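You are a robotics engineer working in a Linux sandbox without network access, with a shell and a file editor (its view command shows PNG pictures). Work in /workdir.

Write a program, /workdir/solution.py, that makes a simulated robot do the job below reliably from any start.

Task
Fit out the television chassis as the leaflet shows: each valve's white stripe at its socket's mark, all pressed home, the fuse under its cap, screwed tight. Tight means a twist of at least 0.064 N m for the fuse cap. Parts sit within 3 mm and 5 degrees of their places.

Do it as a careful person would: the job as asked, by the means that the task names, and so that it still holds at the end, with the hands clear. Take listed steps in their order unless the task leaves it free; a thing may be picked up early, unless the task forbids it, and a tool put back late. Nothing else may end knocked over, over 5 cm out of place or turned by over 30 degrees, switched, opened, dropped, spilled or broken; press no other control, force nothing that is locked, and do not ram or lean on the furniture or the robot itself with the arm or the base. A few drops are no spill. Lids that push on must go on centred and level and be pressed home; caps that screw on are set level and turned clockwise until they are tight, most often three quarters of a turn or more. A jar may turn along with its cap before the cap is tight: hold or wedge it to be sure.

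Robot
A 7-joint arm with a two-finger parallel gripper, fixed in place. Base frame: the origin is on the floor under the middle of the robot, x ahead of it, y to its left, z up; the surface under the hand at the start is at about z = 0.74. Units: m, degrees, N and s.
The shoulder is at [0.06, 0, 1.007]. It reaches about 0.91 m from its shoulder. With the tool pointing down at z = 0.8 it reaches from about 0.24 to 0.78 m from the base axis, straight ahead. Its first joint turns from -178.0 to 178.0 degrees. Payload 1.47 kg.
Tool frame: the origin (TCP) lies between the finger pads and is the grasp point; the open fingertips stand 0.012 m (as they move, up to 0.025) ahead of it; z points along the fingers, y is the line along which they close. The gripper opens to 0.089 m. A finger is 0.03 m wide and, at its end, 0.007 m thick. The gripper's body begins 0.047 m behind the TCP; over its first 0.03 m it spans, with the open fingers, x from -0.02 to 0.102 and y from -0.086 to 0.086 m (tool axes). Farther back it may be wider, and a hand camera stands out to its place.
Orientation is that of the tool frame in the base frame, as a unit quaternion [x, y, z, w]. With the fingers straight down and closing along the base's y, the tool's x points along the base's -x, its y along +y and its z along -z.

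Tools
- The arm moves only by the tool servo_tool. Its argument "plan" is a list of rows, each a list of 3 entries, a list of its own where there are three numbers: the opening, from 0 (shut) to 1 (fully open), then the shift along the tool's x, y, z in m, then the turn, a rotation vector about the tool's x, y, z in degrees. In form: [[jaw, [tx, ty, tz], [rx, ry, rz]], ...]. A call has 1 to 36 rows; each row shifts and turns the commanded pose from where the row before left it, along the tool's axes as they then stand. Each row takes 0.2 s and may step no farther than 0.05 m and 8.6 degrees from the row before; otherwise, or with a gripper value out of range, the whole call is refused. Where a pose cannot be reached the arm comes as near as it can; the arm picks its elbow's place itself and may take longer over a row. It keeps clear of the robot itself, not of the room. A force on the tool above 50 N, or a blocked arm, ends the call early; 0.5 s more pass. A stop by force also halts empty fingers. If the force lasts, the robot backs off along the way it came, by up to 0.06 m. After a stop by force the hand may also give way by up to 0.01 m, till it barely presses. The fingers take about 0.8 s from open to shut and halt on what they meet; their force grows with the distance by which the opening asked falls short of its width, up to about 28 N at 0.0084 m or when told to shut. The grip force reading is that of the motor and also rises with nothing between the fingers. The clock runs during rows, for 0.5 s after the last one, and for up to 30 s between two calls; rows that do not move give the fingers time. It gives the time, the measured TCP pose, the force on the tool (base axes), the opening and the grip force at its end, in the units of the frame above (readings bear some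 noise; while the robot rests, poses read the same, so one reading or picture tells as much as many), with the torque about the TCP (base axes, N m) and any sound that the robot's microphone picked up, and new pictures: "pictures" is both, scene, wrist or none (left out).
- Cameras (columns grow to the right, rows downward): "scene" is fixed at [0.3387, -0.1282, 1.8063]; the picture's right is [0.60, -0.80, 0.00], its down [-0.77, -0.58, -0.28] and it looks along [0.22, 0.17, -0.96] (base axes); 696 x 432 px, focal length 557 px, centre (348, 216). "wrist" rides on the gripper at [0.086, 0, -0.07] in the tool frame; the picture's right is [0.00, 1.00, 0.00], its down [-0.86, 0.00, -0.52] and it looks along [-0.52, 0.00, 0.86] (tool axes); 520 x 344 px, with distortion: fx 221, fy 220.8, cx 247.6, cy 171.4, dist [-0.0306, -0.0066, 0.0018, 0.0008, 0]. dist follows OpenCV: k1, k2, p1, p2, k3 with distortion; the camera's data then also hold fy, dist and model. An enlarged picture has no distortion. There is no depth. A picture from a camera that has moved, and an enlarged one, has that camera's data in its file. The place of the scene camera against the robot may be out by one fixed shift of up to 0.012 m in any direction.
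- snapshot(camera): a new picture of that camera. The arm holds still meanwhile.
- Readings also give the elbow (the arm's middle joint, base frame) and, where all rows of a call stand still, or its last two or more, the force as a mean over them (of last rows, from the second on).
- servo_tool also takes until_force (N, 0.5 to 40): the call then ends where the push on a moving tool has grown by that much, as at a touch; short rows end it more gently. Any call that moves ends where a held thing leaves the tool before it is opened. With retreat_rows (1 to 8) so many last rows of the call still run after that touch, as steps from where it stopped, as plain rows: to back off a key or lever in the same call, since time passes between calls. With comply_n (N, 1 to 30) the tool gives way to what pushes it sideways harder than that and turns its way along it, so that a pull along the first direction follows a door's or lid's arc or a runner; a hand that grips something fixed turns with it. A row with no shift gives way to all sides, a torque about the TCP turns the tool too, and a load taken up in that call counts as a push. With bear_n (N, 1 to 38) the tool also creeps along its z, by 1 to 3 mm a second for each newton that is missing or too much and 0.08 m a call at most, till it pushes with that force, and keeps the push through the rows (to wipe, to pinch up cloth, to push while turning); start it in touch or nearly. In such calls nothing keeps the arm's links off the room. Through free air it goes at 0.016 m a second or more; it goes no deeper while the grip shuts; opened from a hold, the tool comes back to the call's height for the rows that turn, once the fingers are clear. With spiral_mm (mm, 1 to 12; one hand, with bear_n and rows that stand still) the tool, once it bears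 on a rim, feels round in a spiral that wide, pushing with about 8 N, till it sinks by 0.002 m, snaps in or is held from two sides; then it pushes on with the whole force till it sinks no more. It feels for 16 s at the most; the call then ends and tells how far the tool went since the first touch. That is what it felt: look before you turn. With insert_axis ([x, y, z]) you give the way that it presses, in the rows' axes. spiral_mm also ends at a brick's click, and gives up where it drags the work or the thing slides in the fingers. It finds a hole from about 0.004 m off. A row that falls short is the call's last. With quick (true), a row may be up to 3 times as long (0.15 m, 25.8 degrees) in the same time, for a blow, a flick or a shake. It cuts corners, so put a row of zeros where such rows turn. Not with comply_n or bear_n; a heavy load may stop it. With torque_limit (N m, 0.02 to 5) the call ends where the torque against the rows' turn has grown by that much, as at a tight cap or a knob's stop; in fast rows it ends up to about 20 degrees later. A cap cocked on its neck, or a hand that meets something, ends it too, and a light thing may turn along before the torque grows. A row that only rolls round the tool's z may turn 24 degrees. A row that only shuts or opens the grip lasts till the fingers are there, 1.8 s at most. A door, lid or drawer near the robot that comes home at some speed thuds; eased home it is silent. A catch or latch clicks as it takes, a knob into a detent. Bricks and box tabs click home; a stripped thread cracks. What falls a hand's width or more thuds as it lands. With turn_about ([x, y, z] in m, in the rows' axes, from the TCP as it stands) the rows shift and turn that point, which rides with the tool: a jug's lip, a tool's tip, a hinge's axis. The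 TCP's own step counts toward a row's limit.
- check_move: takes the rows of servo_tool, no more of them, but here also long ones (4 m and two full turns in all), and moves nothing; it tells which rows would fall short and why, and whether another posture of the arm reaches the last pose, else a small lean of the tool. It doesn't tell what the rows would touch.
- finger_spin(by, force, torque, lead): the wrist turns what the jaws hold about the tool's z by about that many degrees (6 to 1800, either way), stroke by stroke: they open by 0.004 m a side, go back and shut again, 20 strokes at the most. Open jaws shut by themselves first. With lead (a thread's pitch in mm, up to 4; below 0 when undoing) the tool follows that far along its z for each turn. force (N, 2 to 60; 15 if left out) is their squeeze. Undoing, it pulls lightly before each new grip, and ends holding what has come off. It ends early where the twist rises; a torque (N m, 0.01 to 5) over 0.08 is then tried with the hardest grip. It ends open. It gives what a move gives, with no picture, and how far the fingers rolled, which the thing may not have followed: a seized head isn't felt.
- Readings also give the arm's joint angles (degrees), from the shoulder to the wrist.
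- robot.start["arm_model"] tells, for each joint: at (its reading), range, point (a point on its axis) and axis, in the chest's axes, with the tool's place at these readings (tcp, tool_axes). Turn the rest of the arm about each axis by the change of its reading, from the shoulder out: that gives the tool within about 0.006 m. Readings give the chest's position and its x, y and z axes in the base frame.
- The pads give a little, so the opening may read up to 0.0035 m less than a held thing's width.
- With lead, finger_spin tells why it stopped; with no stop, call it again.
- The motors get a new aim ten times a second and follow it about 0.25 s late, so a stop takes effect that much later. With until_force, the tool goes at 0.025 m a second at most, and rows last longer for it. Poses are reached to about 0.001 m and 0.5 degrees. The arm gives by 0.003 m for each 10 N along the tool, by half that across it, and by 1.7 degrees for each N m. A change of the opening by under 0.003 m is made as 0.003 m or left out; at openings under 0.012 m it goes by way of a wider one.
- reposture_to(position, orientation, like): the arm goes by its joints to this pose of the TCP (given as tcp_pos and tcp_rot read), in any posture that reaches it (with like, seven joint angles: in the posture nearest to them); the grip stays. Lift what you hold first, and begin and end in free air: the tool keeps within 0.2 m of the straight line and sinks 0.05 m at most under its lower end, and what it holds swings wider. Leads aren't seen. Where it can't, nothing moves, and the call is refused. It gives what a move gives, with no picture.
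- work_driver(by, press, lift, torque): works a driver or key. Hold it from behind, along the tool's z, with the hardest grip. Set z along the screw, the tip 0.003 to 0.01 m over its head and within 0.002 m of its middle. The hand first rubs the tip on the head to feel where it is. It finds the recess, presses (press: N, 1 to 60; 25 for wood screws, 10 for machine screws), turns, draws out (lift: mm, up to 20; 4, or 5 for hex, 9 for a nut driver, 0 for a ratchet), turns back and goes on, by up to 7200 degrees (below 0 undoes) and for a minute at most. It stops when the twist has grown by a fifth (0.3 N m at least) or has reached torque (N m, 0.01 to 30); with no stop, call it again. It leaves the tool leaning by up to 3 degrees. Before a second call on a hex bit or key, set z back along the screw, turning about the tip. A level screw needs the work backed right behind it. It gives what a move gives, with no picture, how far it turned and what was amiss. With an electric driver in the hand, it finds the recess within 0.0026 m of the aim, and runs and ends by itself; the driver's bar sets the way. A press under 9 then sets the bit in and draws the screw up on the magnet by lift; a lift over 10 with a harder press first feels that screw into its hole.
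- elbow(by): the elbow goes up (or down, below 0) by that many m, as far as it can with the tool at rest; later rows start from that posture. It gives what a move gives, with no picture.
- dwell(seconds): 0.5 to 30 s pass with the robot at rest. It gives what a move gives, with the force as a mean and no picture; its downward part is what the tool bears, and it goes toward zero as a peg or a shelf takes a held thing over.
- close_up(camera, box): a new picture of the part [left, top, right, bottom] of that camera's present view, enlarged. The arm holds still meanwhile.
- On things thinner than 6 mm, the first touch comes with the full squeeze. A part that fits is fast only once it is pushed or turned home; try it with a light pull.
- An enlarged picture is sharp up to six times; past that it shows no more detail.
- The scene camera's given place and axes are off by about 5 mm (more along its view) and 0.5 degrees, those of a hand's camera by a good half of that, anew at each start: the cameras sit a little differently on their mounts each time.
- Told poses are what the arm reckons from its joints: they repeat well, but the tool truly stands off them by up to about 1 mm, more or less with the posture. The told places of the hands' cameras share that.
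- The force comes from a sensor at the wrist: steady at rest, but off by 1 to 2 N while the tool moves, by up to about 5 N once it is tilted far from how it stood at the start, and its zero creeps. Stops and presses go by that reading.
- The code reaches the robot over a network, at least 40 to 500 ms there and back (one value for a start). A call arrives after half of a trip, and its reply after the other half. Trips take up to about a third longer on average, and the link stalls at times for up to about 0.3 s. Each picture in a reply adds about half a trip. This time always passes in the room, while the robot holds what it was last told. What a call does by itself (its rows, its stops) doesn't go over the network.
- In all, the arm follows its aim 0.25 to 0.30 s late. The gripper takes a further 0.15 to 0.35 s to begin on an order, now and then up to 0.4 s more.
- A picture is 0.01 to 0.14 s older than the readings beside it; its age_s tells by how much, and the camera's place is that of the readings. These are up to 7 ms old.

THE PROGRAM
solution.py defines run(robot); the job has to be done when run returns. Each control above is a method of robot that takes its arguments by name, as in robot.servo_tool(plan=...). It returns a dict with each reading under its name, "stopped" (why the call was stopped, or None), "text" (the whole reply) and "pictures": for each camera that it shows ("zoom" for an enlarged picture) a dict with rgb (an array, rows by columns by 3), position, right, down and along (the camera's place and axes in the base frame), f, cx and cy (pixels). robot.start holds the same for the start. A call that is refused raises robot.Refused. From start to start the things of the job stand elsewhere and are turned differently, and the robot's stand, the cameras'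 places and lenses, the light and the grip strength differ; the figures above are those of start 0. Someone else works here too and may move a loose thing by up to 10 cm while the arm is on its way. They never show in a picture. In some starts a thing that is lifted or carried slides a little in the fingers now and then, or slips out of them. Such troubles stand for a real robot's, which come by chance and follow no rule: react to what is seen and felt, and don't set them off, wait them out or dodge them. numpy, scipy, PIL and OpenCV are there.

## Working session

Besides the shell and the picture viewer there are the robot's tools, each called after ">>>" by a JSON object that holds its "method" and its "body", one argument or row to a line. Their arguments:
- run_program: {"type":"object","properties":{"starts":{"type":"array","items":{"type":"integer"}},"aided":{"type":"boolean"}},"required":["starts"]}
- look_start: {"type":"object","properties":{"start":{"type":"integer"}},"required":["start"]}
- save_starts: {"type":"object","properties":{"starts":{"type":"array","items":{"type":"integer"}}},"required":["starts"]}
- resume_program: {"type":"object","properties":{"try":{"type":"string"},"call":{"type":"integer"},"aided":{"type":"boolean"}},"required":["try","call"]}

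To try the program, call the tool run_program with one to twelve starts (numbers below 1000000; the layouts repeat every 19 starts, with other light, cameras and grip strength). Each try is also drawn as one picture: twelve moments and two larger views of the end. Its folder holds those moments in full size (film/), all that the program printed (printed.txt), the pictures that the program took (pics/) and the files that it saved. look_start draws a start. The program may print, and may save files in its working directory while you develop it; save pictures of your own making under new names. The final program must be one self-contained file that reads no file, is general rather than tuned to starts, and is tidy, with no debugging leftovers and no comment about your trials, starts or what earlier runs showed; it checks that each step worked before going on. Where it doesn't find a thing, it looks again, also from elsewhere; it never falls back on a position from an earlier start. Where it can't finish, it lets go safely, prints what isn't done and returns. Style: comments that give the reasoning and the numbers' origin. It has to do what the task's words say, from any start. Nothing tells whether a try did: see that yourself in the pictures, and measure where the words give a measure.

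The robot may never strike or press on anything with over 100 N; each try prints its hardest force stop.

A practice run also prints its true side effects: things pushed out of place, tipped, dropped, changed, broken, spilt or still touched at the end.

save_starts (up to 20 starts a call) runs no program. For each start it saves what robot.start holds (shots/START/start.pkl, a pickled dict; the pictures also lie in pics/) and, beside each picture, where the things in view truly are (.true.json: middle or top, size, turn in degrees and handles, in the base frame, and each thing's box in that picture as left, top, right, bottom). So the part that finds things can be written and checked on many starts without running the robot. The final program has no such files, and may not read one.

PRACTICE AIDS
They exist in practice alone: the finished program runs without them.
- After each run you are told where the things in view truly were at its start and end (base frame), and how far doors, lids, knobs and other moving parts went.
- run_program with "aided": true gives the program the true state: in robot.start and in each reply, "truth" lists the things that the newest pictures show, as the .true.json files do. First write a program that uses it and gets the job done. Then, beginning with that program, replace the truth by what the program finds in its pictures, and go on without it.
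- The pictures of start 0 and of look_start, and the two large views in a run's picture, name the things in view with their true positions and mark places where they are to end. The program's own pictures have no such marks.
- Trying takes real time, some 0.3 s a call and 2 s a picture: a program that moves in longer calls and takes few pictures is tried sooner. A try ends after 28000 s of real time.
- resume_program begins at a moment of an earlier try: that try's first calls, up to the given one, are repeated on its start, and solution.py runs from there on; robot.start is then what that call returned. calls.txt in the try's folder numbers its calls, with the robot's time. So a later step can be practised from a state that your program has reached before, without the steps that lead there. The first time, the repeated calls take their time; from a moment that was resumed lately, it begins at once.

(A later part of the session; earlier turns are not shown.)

```bash
cd /workdir; cat src/80_job.py; cat dev/trace.py; cat build.sh
```

```text
# ---------------------------------------------------------------------------------------------
# The job
# ---------------------------------------------------------------------------------------------

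ORDER = TALL, FAT, TOP_CAP, SHORT, CAN, SELECTOR, FUSE, FUSE_CAP, KNOB  # as on the leaflet
# Where to try if a part lands on its seat's rim; chamfers catch it from 1.1 mm off or more.
RIM_SEARCH = [0 * X, *1.3 * MM * heading(np.arange(0, 360, 60)),
              *2.6 * MM * heading(np.arange(0, 360, 40))]


class Job:
    def __init__(self, robot):
        self.bench = Bench()
        self.arm = Arm(robot, self.bench.optics)
        self.planner = Planner(self.bench, self.arm.kinematics)
        self.scout = Scout(self.arm, self.bench, self.planner)
        self.taken_from = None  # tool pose and posture in which the part in the hand was gripped
        self.last_place = {}  # for each kind, where one was last handled or missed

    def loose(self, kind):
        return [part for part in self.bench.parts if part.kind is kind and part.seat is None]

    def undone(self):
        done = [(part.kind, part.seat) for part in self.bench.parts]
        return [(kind, seat) for kind in ORDER for seat in range(kind.count)
                if (kind, seat) not in done]

    def opening_for(self, part, tool):
        """As wide as the room round a grip allows."""
        room, width = self.planner.room(part), part.kind.width
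        for play in (18 * MM, 12 * MM):
            if room.clear(hand_for(width, play), tool[None], Room.SNUG)[0]:
                return width + play
        return width + PLAY

    def pick(self, move):
        """Take a part. A last picture from just above shows whether it is still there."""
        arm, bench, part = self.arm, self.bench, move.part
        tool = part.T @ move.grip
        self.scout.withdraw()
        arm.grip(self.opening_for(part, tool))
        self.scout.hover(tool, move.pick_joints)
        views, others = [arm.picture(part.middle, part.kind.size + 0.012)], bench.solids(part)
        seen = fit(part_at(part.kind, part.T), views, others, FINE, UPRIGHT[:2])
        edges = edge_support(seen, views, others)
        if len(edges) > 20:
            if edges.mean() < 0.35 or norm(seen.middle - part.middle) > 2.5 * MM:
                raise Trouble(f"the {part.kind.name} is not where it was")
            part.T = seen.T
        if not arm.approach(part.T @ move.grip):
            raise Trouble(f"the fingers met something on the way to the {part.kind.name}")
        tool = arm.tool
        arm.grip(0)
        if not arm.holds(part.kind):
            arm.grip(self.opening_for(part, tool))
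            raise Trouble(f"the fingers did not close on the {part.kind.name}")
        bench.parts.remove(part)
        arm.load, self.taken_from = (part, inverse(move.grip)), (tool, move.pick_joints)
        part.views = [arm.picture(part.middle, part.kind.size + 0.012)]
        arm.slide(shift(0.015 * way_in(tool)) @ arm.aim, 0.005)

    def has_slid(self):
        """Look at the part in the hand, and note its new pose if it has slid between the pads."""
        arm, nothing = self.arm, solids_of([])
        part, T = arm.load
        expected = part_at(part.kind, arm.tool @ T)
        views = [arm.picture(expected.middle, part.kind.size + 0.012)]
        x, y, z = arm.tool[:3, :3].T
        pulls = [-way_in(arm.tool), -arm.tool[:3, :3] @ (way_in(self.taken_from[0]) @ self.taken_from[0][:3, :3])]
        free = np.c_[pulls[:1] if angle(*pulls) < 10 else [x, z]]
        free = np.c_[free, 0 * free]
        fits = [fit(part_at(part.kind, shift(slide * pull) @ expected.T), views, nothing, FINE, free)
                for pull in pulls[:len(free)] for slide in (0, 3 * MM, 6 * MM, 9 * MM)]
        seen = max(fits, key=lambda one: edge_support(one, views, nothing).mean())
        gain = edge_support(seen, views, nothing).mean() - edge_support(expected, views, nothing).mean()
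        if gain < 0.08 or norm(seen.middle - expected.middle) < 2 * MM:
            return False
        arm.load = part, inverse(arm.tool) @ seen.T
        return True

    def locate_chassis(self, views):
        """Follow the chassis if it has been shifted."""
        bench = self.bench
        others = bench.solids(bench.chassis)
        if self.arm.load:
            others = Solids.join([others, self.arm.load[0].shape.solids.placed(
                self.arm.tool @ self.arm.load[1])])
        seen = max((fit(Body(CHASSIS, bench.chassis.T), views, others, spreads, FLAT)
                    for spreads in (FINE, COARSE + FINE)),
                   key=lambda body: edge_support(body, views, others).mean())
        edges = edge_support(seen, views, others)
        if len(edges) > 60 and edges.mean() > 0.35:
            bench.move_chassis(seen.T)

    def bring(self, move):
        """Carry the part in the hand to just above its target; returns the tool's pose there."""
        arm, bench, part, seat = self.arm, self.bench, move.part, move.aim.seat
        self.scout.hover(move.target @ move.grip, move.place_joints)
        self.has_slid()
        target, rise = move.target, shift(3 * MM * Z)
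        if seat is not None:
            on_chassis = inverse(bench.chassis.T) @ target
            self.locate_chassis([arm.picture(target[:3, 3], 0.08)])
            target, rise = bench.chassis.T @ on_chassis, shift(part.kind.mouth * Z) @ rise
        for _ in range(3):
            goal = target @ inverse(arm.load[1])
            free = arm.approach(rise @ goal)
            if not free:
                arm.slide(shift(3 * MM * Z) @ arm.aim)
            if not self.has_slid():
                if free or arm.tool[2, 3] - (rise @ goal)[2, 3] < 8 * MM:
                    return goal
                break
        raise Trouble(f"the {part.kind.name} does not come down freely")

    def insert(self, kind, goal):
        """Press the part in the hand home, feeling round for the seat if it lands on the rim."""
        goal, rim = shift(THREAD * (kind is FUSE_CAP) * Z) @ goal, kind.mouth - 2.5 * MM
        for offset in RIM_SEARCH:
            self.arm.slide(shift(offset + (kind.mouth + 1.5 * MM) * Z) @ goal)
            if self.arm.press(shift(offset) @ goal, kind.push, rim) < rim:
                return
            self.arm.slide(shift(2 * MM * Z) @ self.arm.aim)
        raise Trouble(f"the {kind.name} does not find its seat")

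    def release(self, T):
        """Let go of the part in the hand, which is then taken to be at the pose T."""
        part, self.arm.load = self.arm.load[0], None
        part.T = T
        self.arm.grip(self.opening_for(part, self.arm.tool))
        self.bench.parts.append(part)
        self.last_place[part.kind] = part.middle

    def tighten(self):
        """Screw the fuse cap in the hand down. It is tight at 0.064 N m; half as much again
        allows for the wrist's noise. The thread's pitch is 2 mm."""
        arm = self.arm
        for _ in range(8):
            reply = arm.robot.finger_spin(by=360, force=25, torque=0.1, lead=2)
            arm.read(reply)
            arm.aim = arm.tool
            if "twist" in (reply["stopped"] or ""):
                return True
        return False

    def push_down(self, part):
        """Press a part that stands too high in its seat home with the shut fingertips."""
        arm, kind = self.arm, part.kind
        tips = part.T @ pose(turn(Z, np.arange(0, 360, 15)) @ turn(X, 180),
                             (kind.top + fingertip(0)) * Z)
        joints, costs = self.planner.rate(tips, np.zeros(len(tips)), self.planner.room(part),
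                                          hand_for(0), np.inf)
        if costs.min() < np.inf:
            arm.grip(0)
            self.scout.hover(tips[costs.argmin()], joints[costs.argmin()])
            if arm.approach(shift(3 * MM * Z) @ tips[costs.argmin()]):
                arm.press(shift(-kind.mouth * Z) @ tips[costs.argmin()], kind.push + 3)

    def seat_error(self, part, seat):
        """Look at a part in its seat. Returns how far it is off sideways and upward and by what
        angle, or None if it is not there."""
        bench, kind = self.bench, part.kind
        front = azimuth(-bench.chassis.T[:3, 0])
        views = self.scout.look(part.middle, [toward(front, 48), toward(front + 65, 48),
                                              toward(front - 65, 48)], kind.size + 0.03, part=part)
        self.locate_chassis(views)
        others, home = bench.solids(part), bench.seat_pose(kind, seat)
        free = None if kind.size > 0.025 else UPRIGHT  # small parts show no tilt of a few degrees
        seen = max((fit(part_at(kind, shift(rise * kind.mouth * Z) @ home), views, others, COARSE[4:], free)
                    for rise in (0, 0.4, 0.8)), key=lambda one: edge_support(one, views, others).mean())
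        if edge_support(seen, views, others).mean() < 0.3:
            return None
        part.T, off = seen.T, seen.middle - part_at(kind, home).middle
        turned = [angle(seen.axis, Z)]
        if kind in VALVES:
            stripe = find_stripe(part, views, others)
            turned.append(abs(wrap(stripe[0] + azimuth(part.T[:3, 0]) - azimuth(home[:3, 0])))
                          if stripe else 180)
        return norm(off[:2]), off[2], max(turned)

    def confirm(self, part, seat):
        """Count a part as seated if it is well within the 3 mm and 5 degrees asked."""
        for pushes in range(3):
            error = self.seat_error(part, seat)
            if error is None or error[0] > 2.5 * MM or error[2] > 4:
                break
            if error[1] < (3.5 if self.arm.snapped else 2) * MM:
                part.seat, part.T = seat, self.bench.seat_pose(part.kind, seat)
                return
            if pushes < 2 and part.kind is not FUSE_CAP:
                self.push_down(part)
        raise Trouble(f"the {part.kind.name} is not right in its seat")

    def carry_out(self, move):
        part, seat = move.part, move.aim.seat
        self.pick(move)
        goal = self.bring(move)
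        T = goal @ self.arm.load[1]
        if seat is None:
            self.arm.press(goal, 1.5)
            return self.release(T)
        self.insert(part.kind, goal)
        tight = part.kind is not FUSE_CAP or self.tighten()
        self.release(T)
        if not tight:
            raise Trouble("the fuse cap does not tighten")
        self.confirm(part, seat)

    def recover(self):
        """After a trouble: put back what is still in the hand, and get clear."""
        arm = self.arm
        arm.read(arm.robot.dwell(seconds=1))
        arm.aim = arm.tool
        if arm.load and not arm.holds(arm.load[0].kind):
            self.last_place[arm.load[0].kind], arm.load = arm.tool[:3, 3], None
        if arm.load:
            tool, joints = self.taken_from
            try:
                self.scout.hover(tool, joints)
                arm.slide(shift(0.012 * Z) @ tool, until_force=5)
                arm.press(tool, 1.5)
            except Trouble:
                pass  # it has touched down early, or has gone; either way it is let go here
            self.release(arm.tool @ arm.load[1])

    def examine(self, part):
        """The part as a fresh look shows it, a standing valve with its stripe at its -x."""
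        self.last_place[part.kind] = part.middle
        found = self.scout.inspect(part)
        if found is None:
            self.scout.search_round(part.middle)
            raise Trouble(f"the {part.kind.name} has gone")
        if found.kind in VALVES and found.axis[2] > 0.999:
            stripe = self.scout.read_stripe(found)
            found.keyed = stripe is not None
            found.T = found.T @ pose(turn(Z, stripe or 0), 0 * Z)
        return found

    def next_move(self, kind, seat):
        """The next move toward filling a seat: of a part of that kind if any can be gripped,
        standing and near ones first, else of a neighbour that is in the way."""
        planner = self.planner
        parts = sorted(self.loose(kind), key=lambda part: planner.reach(part.middle) - part.axis[2])
        for k, part in enumerate(parts):
            parts[k] = part = self.examine(part)
            move = planner.next_move(part, seat)
            if move.cost < np.inf:
                return move
        for part in parts:
            near = sorted((other for other in self.bench.parts if other.seat is None),
                          key=lambda other: norm(other.middle - part.middle))
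            for other in near[1:4]:
                if (planner.next_move(part, seat, [other]).cost < np.inf
                        and planner.next_move(other).cost < np.inf):
                    move = planner.next_move(self.examine(other))
                    if move.cost < np.inf:
                        return move
        raise Trouble(f"no way to grip a {kind.name}")

    def fill(self, kind, seat):
        """Fill one seat; False if that does not succeed."""
        for _ in range(12):
            try:
                if not self.loose(kind):
                    self.scout.search(kind, self.last_place.get(kind))
                if not self.loose(kind):
                    return False
                self.carry_out(self.next_move(kind, seat))
                if (kind, seat) not in self.undone():
                    return True
            except Trouble:
                self.recover()
        return False

    def run(self):
        try:
            self.scout.survey()
            while self.undone() and self.fill(*self.undone()[0]):
                pass
            self.scout.look(self.bench.chassis.middle, [toward(180, 30)], 0.16, (0.4, 0.45))
        except Trouble as trouble:
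            print(trouble)
            self.recover()
        for kind in dict.fromkeys(kind for kind, _ in self.undone()):
            print(f"not done: {kind.name}")


def run(robot):
    Job(robot).run()


# ---- development trace (not part of the final program)
import time as _time, pickle as _pickle, traceback as _tb
np.set_printoptions(suppress=True, linewidth=200, precision=1)
class _Proxy:
    def __init__(s, robot):
        s._r = robot; s.start = robot.start; s.Refused = robot.Refused; s.calls = 0; s.pics = 0; s.clock = 0; s.truth = {}; s.last = {}; s.newest = []
    def __getattr__(s, name):
        f = getattr(s._r, name)
        def call(**kw):
            s.calls += 1
            try: r = f(**kw)
            except s.Refused as e: _log('   REFUSED', name, e); raise
            s.clock = r.get('clock', s.clock); s.last = r
            if name == 'close_up':
                s.pics += 1; r['pictures']['zoom']['n'] = s.pics; s.newest = r.get('truth') or []
            if r.get('heard') or r.get('stopped'): _log('   !', name, r.get('heard'), r.get('stopped'), r.get('wrist_force'))
            return r
        return call
_P = None; _J = None; _F = None; _T0 = _time.time(); _S = []
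def _log(*a):
    _F.write('%4d %4d %4d %4d ' % (_time.time() - _T0, _P.clock, _P.calls, _P.pics) + ' '.join(str(x) for x in a) + '\n'); _F.flush()
_NAME = {'tall valve': TALL, 'short valve': SHORT, 'fat valve': FAT, 'screening can': CAN, 'valve top cap': TOP_CAP, 'fuse cap': FUSE_CAP, 'round knob': KNOB, 'cartridge fuse': FUSE, 'voltage selector': SELECTOR}
def _d(p):
    if p is None: return 'None'
    return '%s(%.1f,%.1f,%.1f|t%.0f a%.0f r%.2f)' % (p.kind.name, *p.middle * 1e3, angle(p.axis, Z), azimuth(p.axis if abs(p.axis[2]) < .999 else p.T[:3, 0]), p.rating)
def _t(p):
    if p is None: return ''
    c = [x for x in _P.newest if _NAME.get(x['name']) is p.kind]
    if not c: return 'T-'
    x = min(c, key=lambda x: norm(p.middle - x['centre']))
    return 'T%s t%s y%s' % ((np.array(x['centre']) - p.middle) * 1e3, x['tilt'], x['yaw'])
def _state(tag, **extra):
    b = _J.bench
    _S.append(dict(tag=tag, calls=_P.calls, pics=_P.pics, mount=b.optics.mount.copy(), grey=b.optics.grey.copy(), colours=b.optics.colours.copy(), bare=b.bare,
        fixtures={k: getattr(b, k).T.copy() for k in ('chassis', 'table', 'mat', 'rack', 'block', 'leaflet') if getattr(b, k)},
        parts=[(p.kind.name, p.T.copy(), p.seat, p.keyed) for p in b.parts], joints=_J.arm.joints, tool=_J.arm.tool, truth=_P.newest, **extra))
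    return 's%d' % (len(_S) - 1)
_PICS = {}
def _wrap(cls, name, before=None, after=None):
    f = getattr(cls, name)
    def g(self, *a, **k):
        t = _time.time(); n = before(self, *a, **k) if before else None
        r = f(self, *a, **k)
        if after: after(self, r, n, _time.time() - t, *a, **k)
        return r
    setattr(cls, name, g)
def _m(m):
    if m.cost == np.inf: return 'NONE ' + _d(m.part)
    a = m.part.T @ m.grip; c = m.target @ m.grip; b = _J.bench; G = {id(b.table): 'table', id(b.rack): 'rack', id(b.chassis): 'chassis'}
    return '%s -> %s %s t%.0f %s cost %.2f pitch %.0f tilt %.0f/%.0f roll %.0f %s %s' % (_d(m.part), G.get(id(m.aim.ground)), m.aim.seat, angle(m.target[:3, 2], Z), m.target[:3, 3] * 1e3, m.cost, angle(m.grip[:3, 2], -Z), angle(a[:3, 2], -Z), angle(c[:3, 2], -Z), abs(90 - angle(a[:3, 1], Z)), m.pick_joints.astype(int), m.place_joints.astype(int))
_wrap(View, '__init__', after=lambda s, r, n, t, picture, optics, in_front: (setattr(s, 'n', picture.get('n')), _PICS.__setitem__(s.n, (_J.arm.tool, _J.arm.width, _P.newest))))
_wrap(Bench, 'calibrate', after=lambda s, r, n, t, views: _log('calibrate', len(views), 'sup %.2f' % r, s.chassis.T[:3, 3] * 1e3, '%.2f' % azimuth(s.chassis.T[:3, 0]), s.optics.mount[:3] * 1e3, np.degrees(s.optics.mount[3:]) * 10))
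_wrap(Bench, 'find_fixtures', after=lambda s, r, n, t, views: _log('fixtures', r, [(f.middle * 1e3).astype(int).tolist() for f in s.fixtures]))
_wrap(Scout, 'collect', lambda s, views, *a: _log('collect', _state('collect', views=[v.n for v in views], args=a)), lambda s, r, n, t, *a: _log('collected; missing', [k.name for k in KINDS if s.bench.missing(k)]))
_wrap(Bench, 'recognise', lambda s, part, views: (_d(part), _state('recognise', views=[v.n for v in views], part=(part.kind.name, part.T.copy()))), lambda s, r, n, t, part, views: _log(' recognise', n[1], len(views), n[0], '=>', _d(r), _t(r)))
_wrap(Scout, 'read_stripe', after=lambda s, r, n, t, v: _log(' stripe', r if r is None else 'yaw %.1f' % wrap(azimuth(v.T[:3, 0]) + r - 90), _t(v)))
_wrap(Planner, 'next_move', lambda s, part, *a: _state('plan', part=(part.kind.name, part.T.copy())), lambda s, r, n, t, *a: _log('plan', n, _m(r), '%.1fs' % t))
_wrap(Job, 'pick', lambda s, m: (m.part.middle, _state('pick', part=(m.part.kind.name, m.part.T.copy()), grip=m.grip)), lambda s, r, n, t, m: _log(' picked', n[1], 'w %.1f' % (s.arm.width * 1e3), 'corr', (m.part.middle - n[0]) * 1e3))
def _held(s): return part_at(s.arm.load[0].kind, s.arm.tool @ s.arm.load[1])
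_wrap(Job, 'has_slid', lambda s: _state('slid', part=(s.arm.load[0].kind.name, s.arm.tool @ s.arm.load[1])), lambda s, r, n, t: _log(' slid', n, r, _d(_held(s)), _t(_held(s))))
_wrap(Job, 'locate_chassis', lambda s, v: (s.bench.chassis.T, _state('chassis', views=[x.n for x in v])), lambda s, r, n, t, v: _log(' chassis', n[1], (s.bench.chassis.T - n[0])[:3, 3] * 1e3, s.bench.chassis.T[:3, 3] * 1e3, '%.2f' % azimuth(s.bench.chassis.T[:3, 0])))
_wrap(Job, 'seat_error', lambda s, p, seat: _state('seat', part=(p.kind.name, p.T.copy()), seat=seat), lambda s, r, n, t, p, seat: _log(' seat', n, r and '%.1f %.1f %.1f' % (r[0] * 1e3, r[1] * 1e3, r[2]), _d(p), _t(p)))
_PRESS = None
def _slid(s, r, n, t, *a, **k):
    if _PRESS is not None: _PRESS[2].append('%.1f:%.0f' % ((s.tool[2, 3] - _PRESS[0][2, 3]) * 1e3, s.force[2] - _PRESS[1][2])); _PRESS[3].append(norm((s.force - _PRESS[1])[:2]))
def _press0(s, goal, *a):
    global _PRESS
    _PRESS = (goal, s.force, [], [0])
def _press1(s, r, n, t, goal, *a):
    global _PRESS
    _log(' press', ' '.join(_PRESS[2]), 'lat %.1f' % max(_PRESS[3]), 'off', (s.tool - goal)[:2, 3] * 1e3); _PRESS = None
_wrap(Arm, 'slide', after=_slid); _wrap(Arm, 'press', _press0, _press1)
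def _hop(s, r, n, t, joints, target=None):
    if np.abs(s.joints - joints).max() > 20 or norm(s.tool[:3, 3] - s.aim[:3, 3]) > .004: _log('   hop off', joints.astype(int), s.joints.astype(int), (s.tool - s.aim)[:3, 3] * 1e3)
_wrap(Arm, 'hop', after=_hop)
_wrap(Arm, 'approach', after=lambda s, r, n, t, T: (norm((s.tool - T)[:3, 3]) > .0012 or np.degrees(norm(rotation_vector(s.tool[:3, :3].T @ T[:3, :3]))) > .8) and _log('   approach off', (s.tool - T)[:3, 3] * 1e3, np.degrees(rotation_vector(s.tool[:3, :3].T @ T[:3, :3]))))
_wrap(Planner, 'viewpoint', after=lambda s, r, n, t, place, wish, *a: r is None and _log('   no viewpoint', place * 1e3, wish))
_init = Trouble.__init__; _TR = []
def _trouble(s, *a):
    global _PRESS
    _init(s, *a); _TR.append(a[0][:40]); _log('TROUBLE', _state('trouble'), *a, _PRESS and ' '.join(_PRESS[2]) or ''); _PRESS = None
Trouble.__init__ = _trouble
def run(robot):
    global _P, _J, _F
    _F = open('log.txt', 'w'); _P = _Proxy(robot); _J = Job(_P)
    try: _J.run()
    except BaseException: _log(_tb.format_exc()); print(_tb.format_exc()[-900:])
    print('troubles:', '; '.join(_TR)[:400])
    _state('end'); _pickle.dump((_S, _PICS, {k: v for k, v in robot.start.items() if k != 'pictures'}), open('states.pkl', 'wb'))
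    print('real %d s, clock %d, calls %d, pics %d, undone %d' % (_time.time() - _T0, _P.clock, _P.calls, _P.pics, len(_J.undone())))
#!/bin/sh
# dev/sol.py = the plain program; solution.py = with the development trace unless "final" is given
cd /workdir; cat src/*.py > dev/sol.py
if [ "$1" = final ]; then cp dev/sol.py solution.py; else cat dev/sol.py dev/trace.py > solution.py; fi
```

```bash
cd /workdir; cat src/40_bench.py
```

```text
# ---------------------------------------------------------------------------------------------
# The model of the bench, and how its things are found in pictures
# ---------------------------------------------------------------------------------------------

SIZE_CLASSES = (FAT, TALL, SHORT, CAN), (SELECTOR, KNOB, FUSE_CAP), (TOP_CAP,), (FUSE,)


def rest_turns(kind):
    """Orientations that a loose part may have: on either end, lying, or propped up."""
    turns = [np.eye(3), turn(Y, 180)]
    for tilt, step in ((90, 15), (28, 45), (62, 45)):
        turns += [turn(Z, a) @ turn(Y, tilt) for a in range(0, 360, step)]
    if kind is SELECTOR:  # the only part that is not round
        turns += [turn(Z, a) for a in range(20, 180, 20)]
        turns += [turn(Z, a) @ turn(Y, 180) for a in range(20, 180, 20)]
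        turns += [turn(Z, a) @ turn(X, 90) for a in range(0, 360, 20)]
    return np.array(turns)


def lowest(kind, R):
    """How far the part reaches below its middle in the orientations R."""
    solids = kind.shape.solids
    up = R[..., 2, None, :]
    lean = np.hypot(up[..., 0], up[..., 1])
    across = np.where(solids.round, solids.half[:, 0] * lean,
                      dot(np.abs(up[..., :2]), solids.half[:, :2]))
    along = dot(up, kind.middle - solids.poses[:, :3, 3]) + np.abs(up[..., 2]) * solids.half[:, 2]
    return (across + along).max(-1)


def overlap(a, b):
    """Whether two parts claim the same room: the core of one lies inside the other."""
    def inside(one, other):
        core = np.linspace(one.kind.bottom + 4 * MM, one.kind.top - 4 * MM, 9)[:, None] * Z
        return other.solids.distances(apply(one.T, core)).min() < -1.5 * MM
    return norm(a.middle - b.middle) < a.kind.size + b.kind.size and (inside(a, b) or inside(b, a))


class Guesses:
    """Poses that a part of one kind might have, scored by colour alone."""

    def __init__(self, kind, poses, views):
        scores = colour_match(kind.shape, poses, views)
        self.kind, self.poses, self.scores = kind, poses[scores > 0.3], scores[scores > 0.3]
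        self.middles = apply(self.poses, kind.middle)[:, 0]

    def promise(self):
        return max(self.scores.max(initial=0) - 0.3, 0) * self.kind.size

    def score_near(self, place, views):
        near = (norm(self.middles - place) < 0.1) & (self.scores > 0)
        self.scores[near] = colour_match(self.kind.shape, self.poses[near], views)

    def take(self, place, count):
        """The best few guesses near a place that are unlike each other; they are struck off."""
        for _ in range(count):
            scores = self.scores * (norm(self.middles - place) < 0.025)
            if scores.max(initial=0) <= 0.3:
                return
            best = self.poses[scores.argmax()]
            alike = norm(self.middles - self.middles[scores.argmax()]) < 0.3 * self.kind.size + 2 * MM
            self.scores[alike & (np.abs(self.poses[:, :3, 2] @ best[:3, 2]) > 0.85)] = 0
            yield part_at(self.kind, best)


class Bench:
    """Where everything is believed to be."""

    def __init__(self):
        self.optics = Optics()
        self.chassis = self.table = self.mat = self.rack = self.block = self.leaflet = None
        self.parts = []
        self.bare = np.zeros((0, 3))

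    @property
    def fixtures(self):
        things = self.table, self.mat, self.rack, self.block, self.chassis, self.leaflet
        return [thing for thing in things if thing]

    def solids(self, *without):
        return solids_of(body for body in self.fixtures + self.parts if body not in without)

    def clutter(self, *without):
        """Outlines of the things whose colours could be taken for a part's."""
        return [*self.chassis.solids.outlines()[1:], apply(self.leaflet.T, LEAFLET_CORNERS),
                *solids_of(part for part in self.parts if part not in without).outlines()]

    def seat_pose(self, kind, number):
        return self.chassis.T @ shift(np.array(SEATS[kind][number]) * MM)

    def move_chassis(self, T):
        """Give the chassis a new pose; what is seated on it goes along."""
        for part in self.parts:
            if part.seat is not None:
                part.T = T @ inverse(self.chassis.T) @ part.T
        self.chassis.T = T

    def spot_chassis(self, view, heights):
        """The chassis's pose from one picture, or None. Every red spot is tried as the red
        socket at every turn; colours count against the grey between the sockets."""
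        hues = view.hues()
        paint = CHASSIS.paint[CHASSIS.paint[:, 5] > 0.9]
        colours = paint[:, 7].astype(int)
        plain = colours == COLOUR_NAMES.index("chassis")
        rows = [[row[0] for row in COLOURS].index(COLOUR_NAMES[number]) for number in colours]
        mean, spread = self.optics.colours[rows].transpose(1, 0, 2)
        red = cv2.blur(hues[..., 0] + hues[..., 1], (3, 3))
        rows, columns = np.nonzero(red > max(np.median(red) + 0.4, red.max() - 0.6))
        pixels = 2 * np.c_[columns, rows][::len(rows) // 150 + 1] + 0.5
        socket = np.array(SEATS[FAT][0]) * MM
        turns = turn(Z, np.arange(0, 360, 2.0))[:, None]
        best, best_score = None, 0.45
        for height in heights if len(pixels) else ():
            poses = (pose(turns, view.on_plane(pixels, height + socket[2])) @ shift(-socket))
            poses = poses.reshape(-1, 4, 4)
            seen = hues[view.cells(apply(poses, paint[:, :3]))]
            off = (seen - seen[:, plain].mean(1, keepdims=True) - mean) / spread
            scores = (1 / (1 + dot(off, off) / 12)) @ (paint[:, 6] / paint[:, 6].sum())
            if scores.max() > best_score:
                best, best_score = poses[scores.argmax()], scores.max()
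        return best

    def calibrate(self, views):
        """Fit the chassis and the camera's mount together, then take the grey's hue.
        Returns the mean support of the chassis's edges."""
        nothing = solids_of([])
        fit(self.chassis, views, nothing, (8, 6, 6), LEVEL)
        fit(self.chassis, views, nothing, (6, 5) + COARSE + 2 * FINE, LEVEL, with_mount=True)
        plain = CHASSIS.paint[CHASSIS.paint[:, 7] == COLOUR_NAMES.index("chassis"), :3]
        self.optics.grey += median_hue(views, apply(self.chassis.T, plain))
        self.optics.grounds["chassis"] = [self.chassis]
        top = self.chassis.T[2, 3] - CHASSIS_HEIGHT - MAT_HEIGHT
        self.table = Body(TABLE, shift([0.6, 0, top]))
        return edge_support(self.chassis, views, nothing).mean()

    def area(self, step, centre=None, radius=None):
        """A grid of table points: round a place, or all that lie near enough to the chassis."""
        if centre is None:
            centre, half = self.chassis.middle + 0.035 * X, np.array([0.33, 0.62])
        else:
            half = np.array([radius, radius])
        xy = centre[:2] + grid(*(np.arange(-h, h, step) for h in half))
        return np.c_[xy, np.full(len(xy), self.table.T[2, 3])]

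    def find_outline(self, image, points, half):
        """The pose of the rectangle with the highest values of a map just inside its outline
        and the lowest just outside; x points away from the robot."""
        image = image.reshape(len(np.unique(points[:, 0])), -1).astype(np.float32)
        step = norm(points[1] - points[0])
        reach = int(norm(half) / step) + 4
        offsets = grid(*[np.arange(-reach, reach + 1) * step] * 2)
        best, best_score = None, -np.inf
        for yaw in azimuth(self.chassis.T[:3, 0]) + np.arange(-45, 45, 1.5):
            outside = (np.abs(offsets @ turn(Z, yaw)[:2, :2]) - half).max(1)
            kernel = -np.sign(outside) * (np.abs(outside) < 0.01)
            kernel = (kernel / (kernel > 0).sum()).reshape(2 * reach + 1, -1)
            scores = cv2.filter2D(image, -1, kernel, borderType=cv2.BORDER_REPLICATE)
            if scores.max() > best_score:
                best, best_score = pose(turn(Z, yaw), points[scores.argmax()]), scores.max()
        return best

    def find_fixture(self, shape, views):
        """The mat, rack, block or leaflet, or None."""
        half, slope = shape.solids.half[0, :2], np.eye(4)
        if shape is LEAFLET:  # sought by its lowest strip: what hides the table behind the mat
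            points = self.area(4 * MM) + 4 * MM * Z
            image = 1 - mosaic(views, points, ["table"], unseen=1)
            image[apply(inverse(self.mat.T), points)[:, 0] < MAT.solids.half[0, 0] + 0.01] = 0
            half, slope = np.array([0.02, half[1]]), pose(turn(Y, -LEAFLET_SLOPE), -0.02 * X)
        elif shape is MAT:
            points = self.area(4 * MM) + MAT_HEIGHT * Z
            image = mosaic(views, points, ["mat", "wood"])
        else:
            points = self.area(4 * MM) + (MAT_HEIGHT + WOOD_HEIGHT) * Z
            image = mosaic(views, points, ["wood"])
            if shape is BLOCK:
                image[self.rack.solids.distances(points)[0] < 0.02] = 0
        T = self.find_outline(image, points, half)
        # Things that lie against its ends can mislead the map, so its edges decide lengthwise.
        slides = np.arange(-0.21, 0.21, 0.006) if shape is LEAFLET else [0]
        body = max((Body(shape, T @ slope @ shift(slide * Y)) for slide in slides),
                   key=lambda body: (edge_support(body, views, self.solids(), 4) - 0.3).sum())
        fit(body, views, self.solids(), (8, 6) + COARSE, FLAT)
        return body if edge_support(body, views, self.solids(), 1.5).mean() > 0.35 else None

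    def find_fixtures(self, views):
        """Fill in the fixtures that are still missing; True if all are then known."""
        if not self.mat:  # most of the area is bare table, so the median hue is the table's
            self.optics.colours[0, 0, :2] = median_hue(views, self.area(0.02))
        self.mat = self.mat or self.find_fixture(MAT, views)
        self.rack = self.rack or self.find_fixture(RACK, views)
        self.block = self.block or self.rack and self.find_fixture(BLOCK, views)
        self.leaflet = self.leaflet or self.mat and self.find_fixture(LEAFLET, views)
        if len(self.fixtures) < 6:
            return False
        self.optics.grounds.update(mat=[self.mat], wood=[self.rack, self.block])
        for view in views:
            view.shares = None
        return True

    def find_bare_ground(self, views):
        """Places round which, for 4 cm, the views show nothing but level table or mat."""
        places = self.area(0.03)
        places = places[places[:, 0] > self.chassis.middle[0] - 0.25]  # not by the table's edge
        patches = (places[:, None] + grid(*[np.linspace(-0.04, 0.04, 5)] * 2, [0])).reshape(-1, 3)
        patches[:, 2] = self.mat.solids.top(patches, patches[:, 2])
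        bare = mosaic(views, patches, ["table", "mat"]).reshape(len(places), -1).min(1) > 0.4
        heights = patches[:, 2].reshape(len(places), -1)
        places[:, 2] = heights[:, 0]
        self.bare = places[bare & (np.ptp(heights, axis=1) < MM)]

    def guesses(self, kind, views, centre, radius):
        """Poses in which a part could rest, at all places that show one of its colours."""
        places = self.area(np.clip(kind.width / 6, 2 * MM, 5 * MM), centre, radius)
        places = places[sum(view.shows(places + 0.02 * Z, 15) for view in views) >= 2]
        ground = self.mat.solids.top(places, places[:, 2])
        raised = solids_of([self.rack, self.block, self.chassis]).only([0, 1, 2]).top(places, ground)
        places = np.r_[np.c_[places[:, :2], ground], np.c_[places[:, :2], raised][raised > ground]]
        turns = rest_turns(kind)
        drops = np.round(lowest(kind, turns) / (4 * MM)) * 4 * MM
        colours = {COLOUR_NAMES[int(number)] for number in kind.shape.paint[:, 7]}
        poses = [shift(apply(self.block.T, FUSE_HOLES * MM))[:2 * (kind is FUSE)]]
        for drop in np.unique(drops):
            middles = places + drop * Z
            middles = middles[mosaic(views, middles, colours) > 0.5]
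            if len(middles):
                middles = middles[self.solids().distances(middles).min(0) > 2.5 * MM]
                some = turns[drops == drop, None]
                middles = middles + (lowest(kind, some) - drop)[..., None] * Z
                poses.append((pose(some, middles) @ shift(-kind.middle)).reshape(-1, 4, 4))
        poses = np.concatenate(poses)
        if kind in VALVES:  # upright in the rack, a valve has its spigot down a hole
            poses = poses[(poses[:, 2, 2] < 0.99) | (poses[:, 2, 3] < self.rack.T[2, 3] + 5 * MM)]
        return poses

    def rate(self, part, views, others):
        """How well a part explains the pictures, from 0 to 1: edges and colours both count.
        Pictures in which it has no edge to show say nothing."""
        edges = edge_support(part, views, others)
        return np.sqrt(edges.sum() / (len(edges) + 10)
                       * colour_match(part.shape, part.T[None], views)[0])

    def settle_ends(self, part, views, others, spreads, free=None):
        """Fit a part both ways round; return the better fit and by how much it is better."""
        both = [fit(one, views, others, spreads, free) for one in (part.flipped(), part)]
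        if part.kind.ring:
            votes = [(edge_support(Body(part.kind.ring, one.T), views, others) - 0.38).sum()
                     for one in both]
        else:
            votes = [100 * self.rate(one, views, others) for one in both]
        return both[int(votes[1] >= votes[0])], abs(votes[1] - votes[0])

    def refine(self, part, views):
        """A guess, fitted to the sharpest pictures of it and rated."""
        near = sorted((view for view in views if view.shows(part.middle, 15)),
                      key=lambda view: norm(view.eye - part.middle) / view.f)[:6]
        others = self.solids().near(part.middle[None], 0.25)
        if len(near) < 2:
            part.rating = 0
            return part
        free = LEVEL if abs(part.axis[2]) > 0.9999 else None  # what stands, stays upright
        fit(part, near, others, (4, 3, 2, 1.5) if part.kind.size > 0.02 else (2, 2, 1.5, 1), free)
        if self.rate(part, near, others) > 0.3:
            part, _ = self.settle_ends(part, near, others, COARSE[4:], free)
        part.rating = self.rate(part, near, others) * self.rests(part)
        return part

    def rests(self, part):
        """Whether a pose is possible: touching something, and neither in the table nor in
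        another part. The limits allow for a rough fit."""
        gap = part.middle[2] - lowest(part.kind, part.T[:3, :3]) - self.table.T[2, 3]
        raised = solids_of([self.mat, self.rack, self.block, self.chassis])
        floor = raised.top(part.middle + grid(*[(-0.01, 0.01)] * 2, [0]), self.table.T[2, 3])
        return (-4 * MM < gap < floor.max() - self.table.T[2, 3] + 0.012
                and not any(overlap(part, other) for other in self.parts))

    def missing(self, kind):
        return kind.count - sum(part.kind is kind for part in self.parts)

    def find_parts(self, views, centre=None, radius=None, hint=None):
        """Search the views for missing parts, everywhere or round a place. Returns leads: the
        fits that were not good enough, best first, which may be worth a closer look.

        Large kinds come first and what is found no longer counts, so that a piece of a large
        part is not taken for a small one. At each place, kinds of like size compete, and so
        does the hint, a part as it was last seen.
        """
        def merit(part):
            return (part.rating - 0.35) * part.kind.size ** 0.5

        leads = []
        for kinds in SIZE_CLASSES:
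            for view in views:
                view.ignore(self.clutter())
            pools = [Guesses(kind, self.guesses(kind, views, centre, radius), views)
                     for kind in kinds if self.missing(kind)]
            hints = [hint] if hint and hint.kind in kinds else []
            patience = 12 if centre is None else 2
            while pools and patience:
                lead = max(pools, key=Guesses.promise)
                if not hints and not lead.promise():
                    break
                place = hint.middle if hints else lead.middles[lead.scores.argmax()]
                tried, hints = hints + [part for pool in pools for part in pool.take(place, 3)], []
                part = max((self.refine(part, views) for part in tried), key=merit)
                if part.rating < 0.45:
                    leads.append(part)
                    patience -= 1
                    continue
                self.parts.append(part)
                for view in views:
                    view.ignore(self.clutter())
                pools = [pool for pool in pools if self.missing(pool.kind)]
                for pool in pools:
                    pool.score_near(part.middle, views)
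        return sorted((part for part in leads if part.rating > 0.2), key=merit, reverse=True)

    def polish(self, part, views):
        """Fit a part finely. What leans by under 8 degrees stands flat on something."""
        others = self.solids(part).near(part.middle[None], 0.25)
        fit(part, views, others, FINE)
        if part.kind is FUSE and part.axis[2] < 0:  # its ends are alike
            part.T = part.flipped().T
        up = np.sign(part.axis[2]) * Z
        if angle(part.axis, up) < 8:
            part.T = nudge(part.T, 0, rotation_vector(swing(part.axis, up)), part.middle)
            fit(part, views, others, FINE[3:], LEVEL if part.kind is SELECTOR else UPRIGHT)

    def recognise(self, part, views):
        """Replace a part by what close views show at its place. Returns the part of its kind
        that is there, or None. Loose neighbours that the views show are refitted too."""
        if part in self.parts:
            self.parts.remove(part)
        place, known = part.middle, list(self.parts)
        self.find_parts(views, place, part.kind.size + 0.01, part)
        for other in self.parts:
            if other.seat is None and sum(view.shows(other.middle, 30) for view in views) > 1:
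                self.polish(other, views)
        found = [other for other in self.parts if other not in known and other.kind is part.kind]
        return min(found, key=lambda other: norm(other.middle - place), default=None)
```

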